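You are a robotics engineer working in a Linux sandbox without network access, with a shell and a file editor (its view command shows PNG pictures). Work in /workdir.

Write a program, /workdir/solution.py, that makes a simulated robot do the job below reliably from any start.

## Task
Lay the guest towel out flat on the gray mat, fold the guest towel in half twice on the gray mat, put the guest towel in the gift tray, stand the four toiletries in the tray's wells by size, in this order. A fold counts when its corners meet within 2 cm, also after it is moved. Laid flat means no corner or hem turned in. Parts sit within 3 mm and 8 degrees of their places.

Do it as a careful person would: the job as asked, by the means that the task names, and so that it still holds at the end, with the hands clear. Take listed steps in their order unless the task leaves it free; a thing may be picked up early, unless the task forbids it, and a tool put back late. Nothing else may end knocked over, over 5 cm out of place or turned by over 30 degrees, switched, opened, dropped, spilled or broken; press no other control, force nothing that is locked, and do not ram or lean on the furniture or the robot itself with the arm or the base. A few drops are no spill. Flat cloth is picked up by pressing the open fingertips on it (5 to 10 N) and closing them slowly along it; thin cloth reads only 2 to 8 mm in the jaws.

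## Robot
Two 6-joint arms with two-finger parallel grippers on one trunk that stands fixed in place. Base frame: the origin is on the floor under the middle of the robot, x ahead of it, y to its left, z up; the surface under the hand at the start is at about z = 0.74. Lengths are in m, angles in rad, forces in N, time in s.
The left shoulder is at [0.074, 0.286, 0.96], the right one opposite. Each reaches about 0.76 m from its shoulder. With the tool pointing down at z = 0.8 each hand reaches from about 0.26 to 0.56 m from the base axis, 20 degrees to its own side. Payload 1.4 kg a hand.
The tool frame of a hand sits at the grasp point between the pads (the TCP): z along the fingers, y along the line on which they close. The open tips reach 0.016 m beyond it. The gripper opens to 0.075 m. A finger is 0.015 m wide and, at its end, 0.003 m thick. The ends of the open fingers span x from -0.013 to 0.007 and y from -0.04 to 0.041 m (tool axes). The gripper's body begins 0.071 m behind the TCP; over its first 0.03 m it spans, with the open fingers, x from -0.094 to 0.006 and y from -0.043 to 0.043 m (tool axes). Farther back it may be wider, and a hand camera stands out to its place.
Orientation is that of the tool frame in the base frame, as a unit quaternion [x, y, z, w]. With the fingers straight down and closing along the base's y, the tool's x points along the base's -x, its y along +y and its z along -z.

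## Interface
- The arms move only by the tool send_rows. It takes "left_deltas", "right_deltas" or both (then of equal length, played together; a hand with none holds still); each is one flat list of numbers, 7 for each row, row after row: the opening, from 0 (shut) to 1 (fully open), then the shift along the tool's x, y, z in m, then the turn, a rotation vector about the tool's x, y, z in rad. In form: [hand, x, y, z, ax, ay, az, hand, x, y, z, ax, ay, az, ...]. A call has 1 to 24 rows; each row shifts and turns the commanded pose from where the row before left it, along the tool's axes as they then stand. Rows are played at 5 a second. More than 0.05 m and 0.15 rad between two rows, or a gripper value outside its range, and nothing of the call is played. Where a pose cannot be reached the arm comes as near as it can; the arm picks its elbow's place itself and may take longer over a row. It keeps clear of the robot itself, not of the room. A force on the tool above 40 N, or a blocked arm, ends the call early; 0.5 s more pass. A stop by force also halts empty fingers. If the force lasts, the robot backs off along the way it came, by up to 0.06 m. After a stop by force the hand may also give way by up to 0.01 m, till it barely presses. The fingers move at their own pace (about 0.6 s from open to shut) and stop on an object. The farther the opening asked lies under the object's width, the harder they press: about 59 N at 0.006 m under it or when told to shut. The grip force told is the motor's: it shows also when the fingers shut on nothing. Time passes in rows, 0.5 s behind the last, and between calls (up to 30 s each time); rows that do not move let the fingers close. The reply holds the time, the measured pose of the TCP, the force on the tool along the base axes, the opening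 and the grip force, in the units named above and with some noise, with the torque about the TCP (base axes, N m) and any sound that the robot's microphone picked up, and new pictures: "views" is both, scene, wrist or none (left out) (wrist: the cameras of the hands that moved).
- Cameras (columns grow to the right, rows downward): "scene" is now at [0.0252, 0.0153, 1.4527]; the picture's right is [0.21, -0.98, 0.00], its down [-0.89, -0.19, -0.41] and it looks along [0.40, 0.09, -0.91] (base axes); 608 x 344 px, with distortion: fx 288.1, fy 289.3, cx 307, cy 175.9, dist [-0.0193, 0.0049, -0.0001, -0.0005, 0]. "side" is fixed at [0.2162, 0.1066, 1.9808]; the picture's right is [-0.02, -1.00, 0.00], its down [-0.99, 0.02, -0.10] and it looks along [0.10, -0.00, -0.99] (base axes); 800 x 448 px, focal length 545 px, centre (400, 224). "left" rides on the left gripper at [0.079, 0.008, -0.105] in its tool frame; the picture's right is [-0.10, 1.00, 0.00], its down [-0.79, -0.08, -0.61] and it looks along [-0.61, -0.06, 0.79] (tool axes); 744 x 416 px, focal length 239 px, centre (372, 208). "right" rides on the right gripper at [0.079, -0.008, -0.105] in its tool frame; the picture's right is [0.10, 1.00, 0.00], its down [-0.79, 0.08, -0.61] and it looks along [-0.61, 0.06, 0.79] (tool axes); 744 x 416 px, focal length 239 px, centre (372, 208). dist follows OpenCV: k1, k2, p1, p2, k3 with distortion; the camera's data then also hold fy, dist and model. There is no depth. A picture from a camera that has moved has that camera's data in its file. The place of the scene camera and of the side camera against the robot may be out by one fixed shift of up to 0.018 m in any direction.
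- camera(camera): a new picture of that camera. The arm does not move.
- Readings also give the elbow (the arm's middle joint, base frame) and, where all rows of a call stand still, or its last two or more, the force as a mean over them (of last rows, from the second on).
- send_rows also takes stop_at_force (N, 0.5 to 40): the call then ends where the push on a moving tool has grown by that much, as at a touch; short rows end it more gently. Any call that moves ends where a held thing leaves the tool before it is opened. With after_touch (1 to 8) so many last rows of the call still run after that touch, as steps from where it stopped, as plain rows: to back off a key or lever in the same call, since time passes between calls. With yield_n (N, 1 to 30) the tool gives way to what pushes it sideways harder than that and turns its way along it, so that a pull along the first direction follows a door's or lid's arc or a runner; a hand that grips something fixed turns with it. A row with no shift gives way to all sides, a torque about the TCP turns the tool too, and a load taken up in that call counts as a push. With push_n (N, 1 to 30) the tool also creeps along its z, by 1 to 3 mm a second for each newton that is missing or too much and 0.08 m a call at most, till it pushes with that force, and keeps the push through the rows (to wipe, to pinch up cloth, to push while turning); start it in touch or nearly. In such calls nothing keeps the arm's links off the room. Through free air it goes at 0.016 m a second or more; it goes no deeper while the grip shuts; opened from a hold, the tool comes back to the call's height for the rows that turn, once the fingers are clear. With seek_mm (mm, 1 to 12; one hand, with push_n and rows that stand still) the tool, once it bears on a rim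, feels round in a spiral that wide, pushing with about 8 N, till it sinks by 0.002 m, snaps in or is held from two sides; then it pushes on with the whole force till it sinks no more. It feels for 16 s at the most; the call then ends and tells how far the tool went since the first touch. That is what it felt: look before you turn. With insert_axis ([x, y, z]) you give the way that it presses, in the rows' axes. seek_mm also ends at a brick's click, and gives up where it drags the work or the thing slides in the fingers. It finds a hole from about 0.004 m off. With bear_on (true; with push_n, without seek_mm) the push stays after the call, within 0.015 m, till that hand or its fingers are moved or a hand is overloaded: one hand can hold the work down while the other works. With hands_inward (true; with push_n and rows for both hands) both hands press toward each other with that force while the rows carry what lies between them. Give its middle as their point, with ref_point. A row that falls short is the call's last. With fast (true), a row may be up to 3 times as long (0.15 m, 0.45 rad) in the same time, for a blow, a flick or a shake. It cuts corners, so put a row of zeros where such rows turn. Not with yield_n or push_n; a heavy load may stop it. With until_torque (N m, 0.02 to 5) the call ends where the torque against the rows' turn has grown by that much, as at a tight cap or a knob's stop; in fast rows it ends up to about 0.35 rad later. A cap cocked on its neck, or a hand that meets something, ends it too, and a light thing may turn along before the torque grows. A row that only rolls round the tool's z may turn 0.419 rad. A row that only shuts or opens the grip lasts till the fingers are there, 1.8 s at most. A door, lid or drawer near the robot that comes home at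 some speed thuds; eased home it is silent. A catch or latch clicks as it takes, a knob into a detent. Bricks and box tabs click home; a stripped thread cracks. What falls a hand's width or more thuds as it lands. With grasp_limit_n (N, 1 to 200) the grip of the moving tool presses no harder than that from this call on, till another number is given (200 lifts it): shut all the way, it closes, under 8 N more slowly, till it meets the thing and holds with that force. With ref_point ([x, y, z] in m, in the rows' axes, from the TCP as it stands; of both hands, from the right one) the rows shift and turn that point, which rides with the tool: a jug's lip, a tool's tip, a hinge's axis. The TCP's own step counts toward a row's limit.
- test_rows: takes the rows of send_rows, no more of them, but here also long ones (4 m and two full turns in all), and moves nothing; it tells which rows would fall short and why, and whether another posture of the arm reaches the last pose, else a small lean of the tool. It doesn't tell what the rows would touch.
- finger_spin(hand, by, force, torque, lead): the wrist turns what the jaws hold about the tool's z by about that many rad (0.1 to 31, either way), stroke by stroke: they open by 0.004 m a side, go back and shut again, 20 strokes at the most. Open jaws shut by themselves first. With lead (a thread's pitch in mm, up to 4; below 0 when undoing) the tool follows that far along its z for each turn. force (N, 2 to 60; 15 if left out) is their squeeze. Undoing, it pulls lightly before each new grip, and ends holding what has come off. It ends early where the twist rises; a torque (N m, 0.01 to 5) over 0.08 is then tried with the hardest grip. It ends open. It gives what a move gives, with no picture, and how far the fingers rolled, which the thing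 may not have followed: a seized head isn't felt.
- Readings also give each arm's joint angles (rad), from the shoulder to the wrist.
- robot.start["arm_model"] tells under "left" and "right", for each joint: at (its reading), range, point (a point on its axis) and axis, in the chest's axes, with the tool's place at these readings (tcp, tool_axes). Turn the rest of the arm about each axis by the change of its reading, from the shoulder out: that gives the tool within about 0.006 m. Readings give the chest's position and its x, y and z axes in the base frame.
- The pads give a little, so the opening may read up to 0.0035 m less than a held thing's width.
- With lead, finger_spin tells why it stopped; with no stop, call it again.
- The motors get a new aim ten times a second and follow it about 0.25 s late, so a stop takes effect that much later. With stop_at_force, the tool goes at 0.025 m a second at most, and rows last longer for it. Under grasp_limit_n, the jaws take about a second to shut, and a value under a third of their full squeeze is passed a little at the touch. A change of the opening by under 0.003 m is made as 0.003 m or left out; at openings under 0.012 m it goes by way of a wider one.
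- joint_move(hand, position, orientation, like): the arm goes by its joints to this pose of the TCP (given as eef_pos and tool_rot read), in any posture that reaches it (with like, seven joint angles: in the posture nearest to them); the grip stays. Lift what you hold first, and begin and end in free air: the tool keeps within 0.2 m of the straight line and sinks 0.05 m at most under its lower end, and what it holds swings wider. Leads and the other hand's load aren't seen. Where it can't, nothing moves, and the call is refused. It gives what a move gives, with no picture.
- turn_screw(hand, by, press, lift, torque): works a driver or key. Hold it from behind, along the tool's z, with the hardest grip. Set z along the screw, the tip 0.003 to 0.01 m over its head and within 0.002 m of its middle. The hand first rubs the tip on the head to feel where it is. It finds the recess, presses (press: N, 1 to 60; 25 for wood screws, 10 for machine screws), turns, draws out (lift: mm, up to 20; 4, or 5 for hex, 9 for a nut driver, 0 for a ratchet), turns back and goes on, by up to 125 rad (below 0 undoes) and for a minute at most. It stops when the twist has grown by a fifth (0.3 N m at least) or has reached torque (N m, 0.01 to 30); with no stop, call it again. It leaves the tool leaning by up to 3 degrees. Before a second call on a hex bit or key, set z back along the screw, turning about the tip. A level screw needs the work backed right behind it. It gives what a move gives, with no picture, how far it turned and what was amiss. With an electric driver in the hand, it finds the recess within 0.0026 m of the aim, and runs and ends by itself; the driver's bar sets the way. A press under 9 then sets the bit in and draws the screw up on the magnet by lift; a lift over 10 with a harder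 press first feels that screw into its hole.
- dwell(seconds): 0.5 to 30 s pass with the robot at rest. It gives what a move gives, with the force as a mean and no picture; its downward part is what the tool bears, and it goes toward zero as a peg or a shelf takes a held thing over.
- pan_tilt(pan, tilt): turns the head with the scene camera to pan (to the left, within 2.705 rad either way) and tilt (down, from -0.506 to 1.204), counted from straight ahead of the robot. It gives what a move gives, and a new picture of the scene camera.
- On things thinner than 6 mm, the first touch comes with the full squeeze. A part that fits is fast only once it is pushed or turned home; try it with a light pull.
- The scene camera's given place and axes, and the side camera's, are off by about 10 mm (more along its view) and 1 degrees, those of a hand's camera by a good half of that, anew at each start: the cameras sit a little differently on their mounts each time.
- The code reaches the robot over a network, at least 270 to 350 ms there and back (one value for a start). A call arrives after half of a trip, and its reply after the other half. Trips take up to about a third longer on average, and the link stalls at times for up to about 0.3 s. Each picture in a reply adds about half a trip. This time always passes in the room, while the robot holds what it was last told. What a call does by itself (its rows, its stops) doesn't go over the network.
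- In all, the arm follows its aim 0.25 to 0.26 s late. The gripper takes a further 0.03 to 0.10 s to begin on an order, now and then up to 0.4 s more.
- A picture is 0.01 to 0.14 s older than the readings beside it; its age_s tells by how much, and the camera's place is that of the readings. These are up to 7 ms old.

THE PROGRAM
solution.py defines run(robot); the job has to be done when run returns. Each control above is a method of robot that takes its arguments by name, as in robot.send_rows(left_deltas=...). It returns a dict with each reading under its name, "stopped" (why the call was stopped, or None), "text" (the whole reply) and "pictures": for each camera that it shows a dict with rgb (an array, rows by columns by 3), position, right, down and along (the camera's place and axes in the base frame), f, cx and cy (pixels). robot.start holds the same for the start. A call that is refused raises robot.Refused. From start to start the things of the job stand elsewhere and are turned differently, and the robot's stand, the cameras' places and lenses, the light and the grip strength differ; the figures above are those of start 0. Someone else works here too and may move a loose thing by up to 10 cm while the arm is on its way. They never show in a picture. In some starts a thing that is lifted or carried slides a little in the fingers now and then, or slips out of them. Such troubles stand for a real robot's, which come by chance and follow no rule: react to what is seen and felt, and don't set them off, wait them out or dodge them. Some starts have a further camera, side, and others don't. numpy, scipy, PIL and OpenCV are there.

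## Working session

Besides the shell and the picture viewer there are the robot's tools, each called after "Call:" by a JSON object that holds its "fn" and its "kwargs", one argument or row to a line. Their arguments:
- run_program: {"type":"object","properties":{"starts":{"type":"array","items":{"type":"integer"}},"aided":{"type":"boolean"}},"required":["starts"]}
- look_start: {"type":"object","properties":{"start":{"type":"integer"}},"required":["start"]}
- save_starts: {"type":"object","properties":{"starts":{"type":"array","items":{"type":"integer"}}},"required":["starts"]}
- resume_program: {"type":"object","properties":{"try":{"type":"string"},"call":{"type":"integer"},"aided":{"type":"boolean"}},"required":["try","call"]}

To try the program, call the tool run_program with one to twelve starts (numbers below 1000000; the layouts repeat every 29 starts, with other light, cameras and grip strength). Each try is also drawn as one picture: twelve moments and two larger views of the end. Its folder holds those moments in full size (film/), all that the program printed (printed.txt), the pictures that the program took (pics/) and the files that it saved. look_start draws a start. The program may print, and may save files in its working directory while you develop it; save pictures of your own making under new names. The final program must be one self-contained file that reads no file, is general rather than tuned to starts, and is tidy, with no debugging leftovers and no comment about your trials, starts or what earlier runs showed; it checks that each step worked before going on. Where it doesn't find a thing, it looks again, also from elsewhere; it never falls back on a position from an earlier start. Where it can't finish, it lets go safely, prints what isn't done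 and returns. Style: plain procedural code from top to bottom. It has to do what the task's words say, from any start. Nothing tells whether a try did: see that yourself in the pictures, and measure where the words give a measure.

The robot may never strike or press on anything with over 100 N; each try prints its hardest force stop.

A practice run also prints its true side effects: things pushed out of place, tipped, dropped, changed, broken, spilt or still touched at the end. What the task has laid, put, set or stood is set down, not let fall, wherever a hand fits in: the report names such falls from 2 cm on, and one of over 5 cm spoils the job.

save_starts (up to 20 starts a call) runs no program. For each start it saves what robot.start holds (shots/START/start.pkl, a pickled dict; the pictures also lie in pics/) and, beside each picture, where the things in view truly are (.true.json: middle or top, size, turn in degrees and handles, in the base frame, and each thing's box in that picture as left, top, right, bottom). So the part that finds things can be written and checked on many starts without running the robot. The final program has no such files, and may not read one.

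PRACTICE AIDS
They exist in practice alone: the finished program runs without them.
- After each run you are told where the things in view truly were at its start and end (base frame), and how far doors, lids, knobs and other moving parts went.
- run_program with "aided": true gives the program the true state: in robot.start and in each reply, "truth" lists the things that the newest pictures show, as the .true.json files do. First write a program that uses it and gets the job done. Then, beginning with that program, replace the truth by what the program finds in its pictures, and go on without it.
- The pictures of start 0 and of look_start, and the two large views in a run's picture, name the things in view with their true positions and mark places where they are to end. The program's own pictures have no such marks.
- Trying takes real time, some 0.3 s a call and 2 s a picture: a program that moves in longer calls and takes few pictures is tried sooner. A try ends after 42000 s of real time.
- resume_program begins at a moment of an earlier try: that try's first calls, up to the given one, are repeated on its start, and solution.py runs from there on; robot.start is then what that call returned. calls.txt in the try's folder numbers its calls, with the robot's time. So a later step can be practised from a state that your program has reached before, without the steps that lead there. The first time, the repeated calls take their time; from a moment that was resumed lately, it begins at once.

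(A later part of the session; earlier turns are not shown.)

```bash
cd /workdir; ls; ls runs | tail -30; wc -l src/*.py | tail -30; grep -h TOUCH runs/031_*/log.txt | head -80
```

```text
__pycache__
pics
runs
shots
sim
solution.py
src
start0
tmp
tools
029_start2271
029_start2302
029_start2334
029_start2365
029_start2395
029_start2426
030_start2440
030_start2471
030_start2514
030_start2546
030_start2578
030_start2608
030_start2611
030_start2651
030_start2681
030_start2719
030_start2750
030_start2764
031_start2784
031_start2820
031_start2851
031_start2887
031_start2900
031_start2942
031_start2980
031_start3010
031_start3016
031_start3052
031_start3083
031_start3119
   229 src/c_see.py
   147 src/d_survey.py
    76 src/dev.py
    87 src/e_tray.py
   155 src/f_hand.py
   198 src/g_towel.py
   581 src/h_cloth.py
   264 src/i_fold.py
   139 src/j_things.py
   340 src/k_wells.py
   197 src/l_main.py
    80 src/x10.py
    23 src/x11.py
    65 src/x12.py
    52 src/x13.py
    49 src/x14.py
    58 src/x15.py
   100 src/x16.py
    36 src/x17.py
    28 src/x18.py
   107 src/x2.py
    63 src/x3.py
    69 src/x4.py
    21 src/x5.py
    33 src/x6.py
    37 src/x7.py
    13 src/x8.py
    25 src/x9.py
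    25 src/xp.py
  3558 total
[28] TOUCH ref [-0.0072, 0.0036, 1.0] 0.0166 0.0 [-1.8, -0.4, 8.4] [0.336 0.168 0.758]
[40] TOUCH 2 [-0.4327, -0.8911, 0.1368] 0.0862 0.0 [1.9, 3.6, 16.7] [0.328 0.268 0.827]
[52] TOUCH 3 [-0.6835, -0.7211, 0.1129] 0.1014 0.0 [0.7, 1.3, 12.4] [0.324 0.248 0.843]
[28] TOUCH ref [-0.0083, 0.0042, 1.0] 0.0156 0.0 [2.8, -1.6, 9.2] [0.337 0.163 0.757]
[40] TOUCH 1 [-0.2117, 0.9314, 0.296] 0.0468 0.0 [2.1, 1.1, 0.0] [0.227 0.134 0.788]
[63] TOUCH 2 [-0.4117, -0.8672, 0.28] 0.0627 0.0 [-0.5, 0.6, 1.9] [0.295 0.27  0.804]
[78] TOUCH 3 [-0.6793, 0.6951, 0.2354] 0.0744 0.0 [-3.4, -2.5, 10.9] [0.193 0.101 0.816]
[28] TOUCH ref [-0.0048, 0.0012, 1.0] 0.0156 0.0 [3.0, -0.7, 7.6] [0.337 0.171 0.757]
[40] TOUCH 0 [-0.0433, 0.912, 0.4078] 0.0107 0.0 [4.8, 3.3, 3.5] [0.208 0.148 0.752]
[51] TOUCH 1 [-0.2011, 0.8917, 0.4054] 0.0243 0.0 [-2.4, 2.7, 10.8] [0.224 0.131 0.766]
[63] TOUCH 2 [-0.4215, 0.8242, 0.3782] 0.0445 0.0 [1.6, 1.4, -3.2] [0.244 0.11  0.786]
[75] TOUCH 3 [-0.6846, 0.6632, 0.3024] 0.0676 0.0 [-3.7, 1.7, 8.4] [0.233 0.098 0.809]
[28] TOUCH ref [-0.0061, 0.0051, 1.0] 0.0167 0.0 [-4.2, 2.4, 7.7] [0.337 0.119 0.758]
[40] TOUCH 0 [-0.0452, 0.842, 0.5375] 0.0122 0.0 [8.8, 7.6, 7.8] [0.206 0.12  0.753]
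[52] TOUCH 1 [-0.2072, 0.8182, 0.5364] 0.0141 0.0 [-3.0, 0.8, 1.8] [0.22  0.091 0.755]
[63] TOUCH 2 [-0.425, 0.7569, 0.4965] 0.0353 0.0 [1.7, 2.1, 4.0] [0.228 0.081 0.777]
[75] TOUCH 3 [-0.6796, -0.6099, 0.4076] 0.058 0.0 [-1.4, -4.3, 1.5] [0.304 0.216 0.799]
[28] TOUCH ref [-0.0025, 0.0039, 1.0] 0.0164 0.0 [-0.6, -0.1, 8.5] [0.337 0.168 0.758]
[40] TOUCH 2 [-0.6793, -0.725, 0.1142] 0.1008 0.0397 [-0.5, 3.3, 12.5] [0.324 0.247 0.842]
[28] TOUCH ref [-0.0023, 0.0003, 1.0] 0.0141 0.0 [2.1, 0.2, 8.1] [0.337 0.217 0.755]
[40] TOUCH 1 [-0.4206, 0.8765, 0.234] 0.063 0.0387 [-2.3, 3.4, 15.3] [0.268 0.135 0.804]
[52] TOUCH 2 [-0.6889, -0.6932, 0.2116] 0.0811 0.0394 [-1.6, -4.3, 0.9] [0.304 0.309 0.822]
[64] TOUCH 3 [-0.0231, -0.9184, 0.3949] 0.0235 0.0393 [-4.4, -1.8, 7.6] [0.339 0.234 0.765]
[29] TOUCH ref [-0.0092, 0.006, 0.9999] 0.0155 0.0 [-0.8, 0.9, 9.2] [0.338 0.114 0.757]
[41] TOUCH 0 [-0.2113, 0.8961, 0.3904] 0.0381 0.039 [2.4, 6.1, 12.3] [0.224 0.072 0.779]
[53] TOUCH 1 [-0.4405, 0.8198, 0.3659] 0.0567 0.0393 [-1.2, 6.5, 17.5] [0.236 0.068 0.798]
[65] TOUCH 2 [-0.6993, -0.6525, 0.292] 0.0766 0.0395 [-4.0, -1.7, 15.1] [0.332 0.209 0.818]
[77] TOUCH 3 [-0.0481, 0.8404, 0.5399] 0.0295 0.0398 [5.7, 5.8, 11.9] [0.238 0.113 0.771]
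[28] TOUCH ref [-0.0062, -0.0003, 1.0] 0.0143 0.0 [-2.4, 0.8, 9.6] [0.337 0.214 0.756]
[39] TOUCH 0 [-0.226, 0.8123, 0.5376] 0.0288 0.0395 [4.8, 3.1, 7.0] [0.215 0.185 0.77 ]
[51] TOUCH 1 [-0.4229, 0.7591, 0.4949] 0.0444 0.0391 [2.0, 4.8, 14.3] [0.249 0.138 0.786]
[63] TOUCH 2 [-0.6956, -0.6006, 0.3942] 0.0674 0.0395 [-0.3, -5.2, 4.3] [0.271 0.32  0.809]
[28] TOUCH ref [-0.0062, 0.0005, 1.0] 0.0159 0.0 [-1.7, 0.6, 8.9] [0.336 0.168 0.757]
[40] TOUCH 1 [-0.6984, -0.7103, 0.0877] 0.1052 0.0748 [-0.8, 1.4, 7.7] [0.329 0.245 0.846]
[52] TOUCH 2 [0.0595, -0.95, 0.3067] 0.0509 0.0751 [4.1, 2.4, 10.7] [0.338 0.179 0.792]
[65] TOUCH 3 [-0.2134, 0.9405, 0.2643] 0.0656 0.0741 [-3.5, 1.3, 14.3] [0.227 0.123 0.807]
[28] TOUCH ref [-0.0042, 0.0052, 1.0] 0.0147 0.0 [3.1, -1.8, 8.7] [0.336 0.163 0.756]
[40] TOUCH 0 [-0.4258, 0.8707, 0.246] 0.0797 0.0747 [2.6, 4.1, 0.5] [0.256 0.099 0.821]
[52] TOUCH 1 [-0.6972, 0.6882, 0.2009] 0.0952 0.0744 [2.0, 3.5, 8.1] [0.234 0.103 0.836]
[64] TOUCH 2 [-0.0307, -0.9174, 0.3968] 0.0422 0.0744 [-7.8, -3.8, 13.5] [0.344 0.183 0.783]
[76] TOUCH 3 [-0.2105, 0.8914, 0.4013] 0.0518 0.074 [-0.9, 3.2, 14.8] [0.222 0.12  0.793]
[28] TOUCH ref [-0.0071, -0.0023, 1.0] 0.0143 0.0 [-1.2, 0.5, 8.9] [0.338 0.172 0.756]
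[40] TOUCH 0 [-0.4155, 0.8257, 0.3817] 0.0675 0.0748 [0.9, 3.0, 2.9] [0.244 0.109 0.809]
[52] TOUCH 1 [-0.6984, 0.6498, 0.3001] 0.0862 0.0741 [5.0, 4.5, 11.0] [0.234 0.098 0.828]
[64] TOUCH 2 [-0.0214, -0.8354, 0.5492] 0.0408 0.0748 [-4.7, -2.9, 8.9] [0.345 0.199 0.782]
[76] TOUCH 3 [-0.228, -0.8155, 0.532] 0.0422 0.0748 [-3.3, -5.5, 5.0] [0.313 0.19  0.784]
[28] TOUCH ref [-0.0079, 0.0007, 1.0] 0.0168 0.0 [-3.2, 1.6, 9.3] [0.337 0.117 0.758]
[40] TOUCH 0 [-0.4213, 0.753, 0.5055] 0.0602 0.0748 [-1.2, 2.5, 2.7] [0.225 0.081 0.802]
[52] TOUCH 1 [-0.6818, -0.6086, 0.4059] 0.0807 0.0748 [0.2, -4.1, -0.5] [0.305 0.216 0.822]
[64] TOUCH 2 [-0.0274, -0.9882, 0.1509] 0.0691 0.0751 [0.2, 3.6, 10.7] [0.335 0.209 0.81 ]
```

```bash
cd /workdir; cat src/x18.py
```

```text
DEV_VIEWS,DEV_SCENE,DEV_BOTH=None,None,None
V=dict(limit=6000)
def fake(): return 'fake' in os.getcwd()
DIRS=[(dx,np.cos(e),np.sin(e)) for e in (0.15,0.3,0.45,0.6) for dx in (0.0,-0.2,-0.45,-0.9)]
def run(robot):
    robot=Spy(robot); begin(robot); v=startno()//29%12; log('survey',survey()); truth_solids(); park(['right'])
    state['place']=state['mat']; y0=state['mat'][1]-0.02; rng=np.random.default_rng(v)
    def touch(R,spot,jaw,tag):
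        P=hand_points('left',jaw)@R.T; low=P[P[:,2].argmin()]; p=at(spot,MAT_TOP+0.012)-low
        move({'left':[step(state['aim']['left'][0]*[1,1,0]+UP*0.93),step([0.36,y0,0.93],grip_axes([-0.4,0,0])),step(p*[1,1,0]+UP*0.91,R,jaw),step(p+UP*0.03),step(p,rows=3),step(rows=2)]},0.06)
        down=(-state['aim']['left'][1][2]).tolist()
        for _ in range(2): move({'left':[step(rows=14)]},push_n=5.0,insert_axis=down)
        p,R=measured('left'); log('TOUCH',tag,(-R[2]).round(4).tolist(),round(p[2]-MAT_TOP,4),round(grip_width('left'),4),state['reply']['left_ft_force'],p.round(3))
    touch(grip_axes([0,0,0]),np.array([0.33,y0]),0.0,'ref')
    for k in range(4):
        d=unit(DIRS[(4*v+k+v//4)%16]); jaw=(0.0,0.04,0.075)[v//4]; opts=[]
        for s in (1,-1):
            base=upright(-d*[1,s,1]).T
            for yaw in np.arange(36)*np.pi/18:
                for x in (0.26,0.3,0.34):
                    R=turn(UP*yaw)@base; P=hand_points('left',jaw)@R.T; low=P[P[:,2].argmin()]; p=at([x,y0],MAT_TOP)-low
                    m=min(reach_margin('left',p+UP*z,R) for z in (-0.02,0.1)); Q=p+P
                    room=min(clearance(Q+UP*0.012).min()-0.011,0)-np.maximum(0.16-length(Q[Q[:,2]<0.8,:2]-state['mat'][:2]-[0.02,0.19]),0).max()
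                    opts.append((-min(m,0.4)-30*room+0.3*abs(joint_angles('left',p,R)[0][5]),R,np.array([x,y0])))
        c,R,spot=min(opts,key=lambda o:o[0]); log('opt',c,R@d)
        if c<0.3: touch(R,spot,jaw,k)
    move({'left':[step(state['aim']['left'][0]+UP*0.08)]})
```

```bash
cd /workdir; wc -c src/{a_base,b_move,c_see,d_survey,e_tray,f_hand,g_towel,h_cloth,i_fold,j_things,k_wells,l_main,dev,x17}.py; cat src/f_hand.py
```

```text
  4813 src/a_base.py
  5868 src/b_move.py
 10563 src/c_see.py
  7078 src/d_survey.py
  4708 src/e_tray.py
  7902 src/f_hand.py
 10621 src/g_towel.py
 33246 src/h_cloth.py
 14101 src/i_fold.py
  8042 src/j_things.py
 17497 src/k_wells.py
  8748 src/l_main.py
  5087 src/dev.py
  2122 src/x17.py
140396 total


# ---------------------------------------------------------------- room for the hands

PLATE_EDGE, PLATE_TOP, PLATE_HALF = 0.16, 0.875, 0.45
SAFE, ROLL = 0.875, 1.95
EASES = np.stack(np.meshgrid([0, 0.12, -0.12, 0.25, -0.25, 0.45, -0.45, 0.7, -0.7], np.arange(-18, 19) * 0.08,
                             np.arange(-18, 19) * 0.08), -1).reshape(-1, 3)


def grip_axes(angles):
    """Tool axes from yaw, cant (the fingers lean along their closing line) and tilt (they lean toward the yaw)."""
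    return Rotation.from_euler("ZXY", np.asarray(angles, float) * [1, 1, -1] + [0, 0, np.pi]).as_matrix()


def grip_angles(R):
    yaw, cant, rest = Rotation.from_matrix(R).as_euler("ZXY")
    return np.array([yaw, cant, wrap(np.pi - rest)])


def box_points(low, high, count):
    grid = np.stack(np.meshgrid(*[np.linspace(a, b, n) for a, b, n in zip(low, high, count)], indexing="ij"), -1)
    return grid[((grid == low) | (grid == high)).any(-1)]


def hand_points(hand, jaw):
    """Points on the fingers, the gripper's body, the camera and the wrist, in the tool frame."""
    along = np.linspace(0.15, 1, 6)[:, None, None]
    base = box_points([-0.06, 0, -0.06], [0.013, 0.024, -0.06], (4, 2, 1))
    tip = np.column_stack([np.interp(base[:, 0], [-0.06, 0.013], [-0.007, 0.007]), base[:, 1] / 8, np.full(len(base), TIP)])
    finger = (tip + along * (base - tip)).reshape(-1, 3) + [0, jaw / 2, 0]
    camera = box_points([-0.012, -0.012, -0.018], [0.018, 0.012, 0.012], (2, 2, 2)) @ turn([0, 0.66, 0])
    camera = np.vstack([camera, np.outer([0.3, 0.6], [-0.09, 0, 0.02])]) + [0.088, 0.009 * SIDE[hand], -0.116]
    ring = at(ray(np.arange(8) * np.pi / 4) * 0.04, 0.0) + WRIST * [1, 1, 0]
    return np.vstack([finger, finger * [1, -1, 1], box_points([-0.1, -0.058, -0.105], [0.012, 0.058, -0.062], (5, 5, 2)),
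                      camera, ring - UP * 0.13, ring - UP * 0.17, ring - UP * 0.21])


def clearance(points, without=()):
    """How far points are from the table, the robot's plate and all that stands on the table."""
    x, z = points[..., 0], points[..., 2]
    gap = np.minimum(z - MAT_TOP, np.maximum(x - PLATE_EDGE, np.maximum(z - PLATE_TOP, np.abs(points[..., 1]) - PLATE_HALF)))
    for name, (pose, half, rounding, top) in state["solids"].items():
        low = z < top + 0.02
        if name not in without and low.any():
            beside = box_distance(in_frame(points[low], pose), half) - rounding - state["berth"] * (rounding > 0)
            gap[low] = np.minimum(gap[low], np.maximum(beside, z[low] - top))
    return gap


def shortfall(hand, tips, axes, jaw=0.0, without=()):
    """By how much fingertip poses miss the arm's reach or the room that the hand needs; zero where they don't."""
    places = tips - axes[..., 2] * TIP
    lack = np.maximum(1 - reach_margin(hand, places, axes) / 0.09, 0)
    tried = np.argsort(lack, kind="stable")[:np.clip((lack == 0).sum(), 12, 300)]
    points = hand_points(hand, jaw)
    room = clearance(places[tried, None] + points @ axes[tried].transpose(0, 2, 1), without)
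    lack += 20
    lack[tried] += np.maximum(np.minimum(0.007, (TIP - points[:, 2]) * 0.1) - room, 0).max(-1) / 0.003 - 20
    return np.where(lack < 1e-9, 0.0, lack)


def cheapest(options, cost, lack_of):
    """The cheapest option that lacks nothing, and its cost; failing that, the nearest one, at a cost above 10."""
    best = None, np.inf
    for part in filter(len, np.split(np.argsort(cost), [1, 40, 300, 1200, 4000])):
        lack = lack_of(options[part])
        price = np.where(lack > 0, 10 + lack + 0.1 * cost[part], cost[part])
        if price.min() < best[1]:
            best = options[part[price.argmin()]], price.min()
        if best[1] < 10:
            break
    return best


def eased(hand, tip, wish, jaw=0.0, without=()):
    """The angles nearest to the wished ones that reach and room allow at a fingertip place, and their cost."""
    yaw = bearing(hand, tip) + np.clip(wrap(wish[0] - bearing(hand, tip)), -ROLL, ROLL)
    options = np.array([yaw, wish[1], wish[2]]) + EASES
    cost = length(EASES * [1.2, 0.45, 1]) + 5 * (np.abs(options[:, 1]) > 1.45)
    return cheapest(options, cost, lambda angles: shortfall(hand, tip, grip_axes(angles), jaw, without))


def tip_step(tip, R, jaw=None, rows=1):
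    return step(np.asarray(tip) - R[:, 2] * TIP, R, jaw, rows)


def air_step(hand, tip, wish, jaw=None, rows=1):
    angles = eased(hand, tip, wish, state["jaw"][hand] if jaw is None else jaw)[0]
    return tip_step(tip, grip_axes(angles), jaw, rows)


def aimed_tip(hand):
    p, R = state["aim"][hand]
    return p + R[:, 2] * TIP


def unwound(hand, tip, angles):
    """The angles with the yaw as the wrist has to turn to it."""
    return np.array([bearing(hand, tip) + wrap(angles[0] - bearing(hand, tip)), angles[1], angles[2]])


def aimed_angles(hand):
    return unwound(hand, aimed_tip(hand), grip_angles(state["aim"][hand][1]))


def sweep(hand, start, end, count):
    """Evenly spaced places from one to another that keep round the arm's own base."""
    run = np.linspace(0, 1, count + 1)
    turned, out = (a + (b - a) * run for a, b in zip(*[(bearing(hand, p), length(p[:2] - arm_base(hand))) for p in (start, end)]))
    return at(arm_base(hand) + ray(turned) * out[:, None], start[2] + (end[2] - start[2]) * run)


def way(hand, tip, wish, jaw=None):
    """A path over everything on the table to a fingertip place."""
    start, first, last = aimed_tip(hand), aimed_angles(hand), unwound(hand, tip, wish)
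    near = length(tip[:2] - start[:2]) < 0.04 and abs(last[0] - first[0]) < 0.3
    places = sweep(hand, *(at(p, max(p[2], 0 if near else SAFE)) for p in (start, tip)), 4)
    path = [air_step(hand, place, first + (last - first) * k / 4, jaw if k == 4 else None) for k, place in enumerate(places)]
    return path + [air_step(hand, tip, wish, jaw)]


def travel(goals, jaw=None, views=None):
    """Take hands to their goals (fingertip place and wished angles) by way of a safe height."""
    rest = [step(rows=3 if views else 1)]
    there = move({h: way(h, np.asarray(tip, float), wish, jaw) + rest for h, (tip, wish) in goals.items()}, 0.09, views)
    for hand in goals:
        (p, R), (sent_p, sent_R) = reading(hand), state["sent"][hand]
        if length(p - sent_p) > 0.014 or length(turn_vector(R @ sent_R.T)) > 0.05:
            state["sent"][hand], state["aim"][hand] = (p, R), measured(hand)
    return there


def park(hands):
    """Take hands out of the way and of the head's view: together, and where that fails, one after the other."""
    for group in [hands] + [[hand] for hand in hands] * 2:
        away = [h for h in group if length(state["aim"][h][0] - PARK[h][0]) > 0.03]
        if away:
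            travel({h: (PARK[h][0] - UP * TIP, grip_angles(PARK[h][1])) for h in away}, JAW)


def peek_pose(hand, eye, target):
    """The fingertip place and angles with which a hand's camera shows a target from a place, and their cost."""
    eye = at(eye, max(eye[2], (PLATE_TOP + 0.05) * (eye[0] < PLATE_EDGE + 0.06)))
    angles = np.stack(np.meshgrid(bearing(hand, eye) + np.linspace(-1.9, 1.9, 27), np.linspace(-0.9, 0.9, 7),
                                  np.linspace(-0.6, 1.0, 17)), -1).reshape(-1, 3)
    axes = grip_axes(angles)
    sight = (target - eye) @ axes
    tips = eye - axes @ [0.079, 0.008 * SIDE[hand], -0.105 - TIP]
    ahead, aside = np.arctan2(-sight[:, 0], sight[:, 2]), np.abs(sight[:, 1] / length(sight))
    cost = 8 * np.maximum(np.abs(ahead - 0.5) - 0.28, 0) + 2 * aside ** 2 + 8 * ramp(ahead, 0.3, 0.45) * np.maximum(aside - 0.08, 0)
    cost += np.abs(angles - aimed_angles(hand) * [1, 0, 0]) @ [0.1, 0.5, 0.2]
    cost += 20 * (tips[:, 2] - np.abs(axes[:, 2, 1]) * JAW / 2 < target[2] + 0.028)
    best, price = cheapest(np.arange(len(cost)), cost, lambda k: shortfall(hand, tips[k], axes[k], JAW))
    return (tips[best], angles[best]), price
```

```bash
cd /workdir; cat src/l_main.py src/x17.py
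```

```text
# ---------------------------------------------------------------- the job

def look_around():
    """Learn how the robot stands, and where mat, tray, board and toiletries are; returns whether the mat and the tray showed."""
    if not any(survey() and state["tray"] is not None for _ in range(3)):
        return False
    note_tray(state["tray"])
    for view in other_views():
        board = find_board(view, state["tray"])
        if board is not None:
            state["solids"]["board"] = board, BOARD_HALF, 0.0, BOARD_TOP
            break
    return True


def folded_outline(size, facing, thick):
    """The folded towel's rim, pose and half size, and whether it is a rectangle of about this size."""
    rim, _ = towel_outline(thick)
    pose, half = packet_pose(rim, facing)
    log("packet", pose, half, round(area(rim) / (4 * half.prod()), 2))
    return rim, pose, half, np.abs(half - size).max() < 0.016 and area(rim) > 3.3 * half.prod()


def stack_span(stack):
    """How far apart the corners that a look has shown lie; a top layer that isn't smooth may hide more."""
    return np.inf if stack is None or stack[1] < 0.8 else widest(stack[0])


def packet_stack(pose, half):
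    return peek_at_stack(from_frame(half, pose), ray(pose[2] + np.array([0, np.pi / 2])), ground(pose[:2]) + 0.018)


def packet_home():
    """The pose at which the left hand opens the second fold best."""
    place = state["place"]
    return np.append(from_frame([0.085, max(0.29 - place[1], -0.07)], place), place[2] - np.pi / 2)


def push_packet(pose, goal):
    if slide(pose[:2], goal[:2] - pose[:2], wrap(goal[2] - pose[2])):
        state["open"] = goal[2]; state["expect"] = goal


def fold_once(lies):
    """Lay the towel flat and fold it in half. Like the steps that follow, this returns how the towel then lies."""
    take_stock(set())
    state["place"] = work_place()
    rim = lay_flat(lies)
    log("FLAT" if rim is not None else "NOT FLAT"); dev_variant(1)
    return "halved" if rim is not None and first_fold(rim) else "anyhow"


def fold_again():
    """Push the strip to where the left hand folds it best, check its corners, and fold it a second time."""
    place = state["place"]
    for pushed in (False, True):
        rim, _, _, regular = folded_outline(STRIP_HALF, place[2] - np.pi / 2, 0.008)
        dev_strip()
        if not regular:
            return "doubled"
        near_left, near_right, far_right, far_left = corners = corners_of(rim)
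        spare = MAT[1] - 0.012 - in_frame(corners, state["mat"])[:, 1].max()
        leftward = np.clip(max(0.2 - far_right[1], 0.06 - room_around(corners).min()), 0, 0.12)
        shift = from_frame([np.clip(-in_frame(near_left, place)[0], -0.04, 0.03), min(leftward, spare)], place) - place[:2]
        if pushed or length(shift) < 0.025:
            break
        slide((near_left + far_left) / 2 + unit(far_right - far_left) * 0.06, shift)
    along = unit(far_right - far_left)
    for near, far, outward in ((near_right, far_right, along), (near_left, far_left, -along)) if spent() < 0.75 else ():
        stack = peek_at_stack(far, np.array([left_of(along), outward]), MAT_TOP + 0.009)
        log("STRIP", round(length(far - near), 4), round(stack_span(stack), 4))
        if length(far - near) > V["width1"] or stack is not None and stack_span(stack) > V["meet1"]:
            return "doubled"
    state["open"] = heading(along); dev_variant(2)
    return "folded" if second_fold(rim) else "halved"


def check_fold():
    """See whether the corners meet on the mat; a top layer that falls short is first stroked out."""
    for stroked in (False, True):
        _, pose, half, regular = folded_outline(PACKET_HALF, state["open"], 0.016)
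        tw("after stroke" if stroked else "fold2")
        if not regular:
            return "halved"
        stack = packet_stack(pose, half)
        log("FOLD", round(stack_span(stack), 4), stack)
        if stack_span(stack) < V["meet2"] or spent() > 0.75:
            return "ready"
        if stroked or stack_span(stack) > 0.04 or stack[0][0, 0] > stack[0][:, 0].max() - 0.012:
            break
        stroke("left", from_frame(half - [0.12, 0.028], pose), from_frame(half - [-0.005, 0.028], pose), 0.027)
    return "askew"


def put_in_tray():
    """Carry the folded towel into the tray; where it lies awkwardly for that, it is first pushed and turned on the mat."""
    take_stock(set()); dev_variant(3)
    for pushed in (False, True):
        rim, pose, half, regular = folded_outline(PACKET_HALF, state["open"], 0.016)
        if not regular:
            return "anyhow"
        if pushed: tw("after slide")
        options = landings(half, tray_poses(half), FLOOR)
        cost, hand, grip, end = plan_carry(pose, half, options)
        log("plan", round(cost, 2), round(options[0][0], 2))
        goal, better = (pose, cost) if pushed or cost < options[0][0] + 0.8 else handy_pose(pose, half, options)
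        if better > cost - 0.4:
            break
        push_packet(pose, goal)
    state["expect"] = end["pose"]
    return "in the tray" if cost < 16 and carry_packet(rim, hand, grip, end) else "folded"


def check_in_tray():
    """See whether the towel lies within the tray's compartment with its corners together; if they aren't, take it out again."""
    for pushed in (False, True):
        rim, pose, half, regular = folded_outline(PACKET_HALF, state["open"], 0.016)
        tw("after nudge" if pushed else "after tray")
        if not regular or ground(pose[:2]) < FLOOR:
            return "anyhow"
        local = in_frame(rim, state["tray"]) - COMPARTMENT
        low, high = np.percentile(local, [2, 98], axis=0)
        log("lies", in_frame(pose, state["expect"]), wrap(pose[2] - state["expect"][2]), low + COMPARTMENT_HALF, COMPARTMENT_HALF - high)
        out = np.maximum(high, -low) > COMPARTMENT_HALF + 0.004
        if pushed or not out.any():
            break
        slide(pose[:2], from_frame(-out.astype(float) * (low + high) / 2, state["tray"]) - state["tray"][:2])
    stack = packet_stack(pose, half)
    log("TRAY", round(stack_span(stack), 4), stack)
    dev_feel(stack, pose, half)
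    if stack_span(stack) < V["meet3"]:
        return "done"
    if spent() > 0.75:
        return "uneven"
    goals = [packet_home() + change for change in ([0, 0, 0], [0.04, 0, -np.pi / 2], [0.04, -0.06, -np.pi / 2])]
    goals = [goal for goal in goals if room_around(goal[:2]) > 0.11] or goals[:1]
    cost, hand, grip, end = plan_carry(pose, half, landings(half, goals, MAT_TOP))
    state["expect"] = end["pose"]
    return "anyhow" if cost > 16 else "askew" if carry_packet(rim, hand, grip, end) else "in the tray"


def unfold():
    """Undo a second fold that hasn't worked."""
    home = packet_home()
    for pushed in (False, True):
        rim, pose, half, regular = folded_outline(PACKET_HALF, state["open"], 0.016)
        if not pushed: tw("before unfold")
        if not regular:
            return "anyhow"
        if pushed or length(pose[:2] - home[:2]) < 0.06 and abs(wrap(pose[2] - home[2])) < 0.25:
            break
        push_packet(pose, home)
    dev_variant(4)
    return "halved" if open_second(rim, pose, half) else "askew"


def fold_towel():
    """Work the towel from step to step, going back where one hasn't worked; returns how it lies in the end."""
    steps = {"halved": fold_again, "folded": check_fold, "ready": put_in_tray, "in the tray": check_in_tray, "askew": unfold}
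    lies, passed = "heaped", []
    while lies not in ("done", "uneven") and spent() < 1:
        if dev_stop(lies): break
        if lies in steps and passed.count(lies) < 3:
            passed.append(lies)
            lies = steps[lies]()
        else:
            lies, passed = fold_once({"halved": "doubled"}.get(lies, lies)), []
        log("STATE", lies)
        let_go()
    return lies


def do_job():
    """Do the steps in their order; returns what isn't done."""
    if not look_around():
        return "the mat or the tray wasn't found, so nothing is done"
    state["berth"] = 0.015
    lies = fold_towel()
    if lies not in ("done", "uneven"):
        return "the towel isn't folded and in the tray, and the toiletries aren't in their wells"
    state["berth"], state["solids"]["towel"] = 0.0, None
    note_tray(state["tray"])
    undone = [f"the {name} isn't in its well" for name in stand_toiletries()]
    return ", ".join(["the folded towel's corners don't meet"] * (lies == "uneven") + undone)


def run(robot):
    begin(robot)
    try:
        undone = do_job()
    except (robot.Refused, LookupError) as trouble:
        undone = f"the job was given up ({trouble})"
    let_go()
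    park(HANDS)
    print("Not done: " + undone if undone else "Done.")

DEV_VIEWS,DEV_SCENE,DEV_BOTH=None,None,None
V=dict(limit=6000,end=1000,brush=0.024,thin=0.001,slack=0.004,glide=0.002,flap1=dict(left=0.040,right=0.039),width1=0.134,meet1=0.015,
       squeeze=5.5,across2=-0.002,short2=0.006,meet2=0.024,rise4=0.0005,
       inset3=0.035,depth3=0.05,cant3=0.75,force3=6.5,drag3=0.01,squeeze3=12,widen3=0.02,meet3=0.0)
COUNT={}
def now(): return state['reply']['time_s']
def fake(): return 'fake' in os.getcwd()
def spent(): return 1.01*(now()>V['end'])
def dev_stop(lies): return False
def dev_strip(): tw('fold1')
def dev_stack(found,corner,axes,cost): tw('peek'); log('stack',None if found is None else (np.round(corner+found[0]@axes,4).tolist(),round(float(found[1]),2)),axes.tolist(),round(cost,2))
def dev_feel(stack,pose,half):
    if stack is None: return
    axes=ray(pose[2]+np.array([0,np.pi/2])); outer=stack[0].max(0)
    spots=from_frame(half,pose)+(outer-np.array([[0.06,0.05],[0.026,0.026],[0.018,0.018],[0.011,0.011]]))@axes
    log('FEEL',np.round((np.array(feel(spots,pose[2]+np.pi/4,FLOOR+0.015))-FLOOR)*1000,1).tolist(),np.round(spots,4).tolist())
    park(HANDS); look('scene'); tw('after feel')
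def dev_variant(stage):
    v=startno()//29%12; k=COUNT[stage]=COUNT.get(stage,v-1)+1
    if stage==1: V.update(slack=(0.004,0.012)[k%2],brush=(0.021,0.027)[k//2%2],thin=(0.0005,0.0015)[k//3%2])
    if stage==2: V.update(squeeze=(5.5,12)[(k+v//2)%2])
    if stage==3: k+=2*(k-v); V.update(depth3=(0.05,0.06)[k%2],force3=(6.5,12)[k//2%2],inset3=(0.03,0.045)[k//4%2],squeeze3=(12,200)[(k+k//2+k//4)%2])
    if stage<4: log(V)
real_look_around,job=look_around,run
def look_around():
    if fake(): survey(); truth_solids(); return True
    ok=real_look_around(); log('survey',ok,state.get('mat'),state.get('tray'),true_thing('gift tray'),state['solids'].get('board')); state['late']=V['end']+150
    return ok
if 'fake' in os.getcwd():
    def take_stock(s): return s
def run(robot):
    if startno()//29%3==0: V['meet3']=1.0
    try: job(Spy(robot))
    except Exception:
        import traceback; log('ERROR',traceback.format_exc()); print(traceback.format_exc()[-300:])
```

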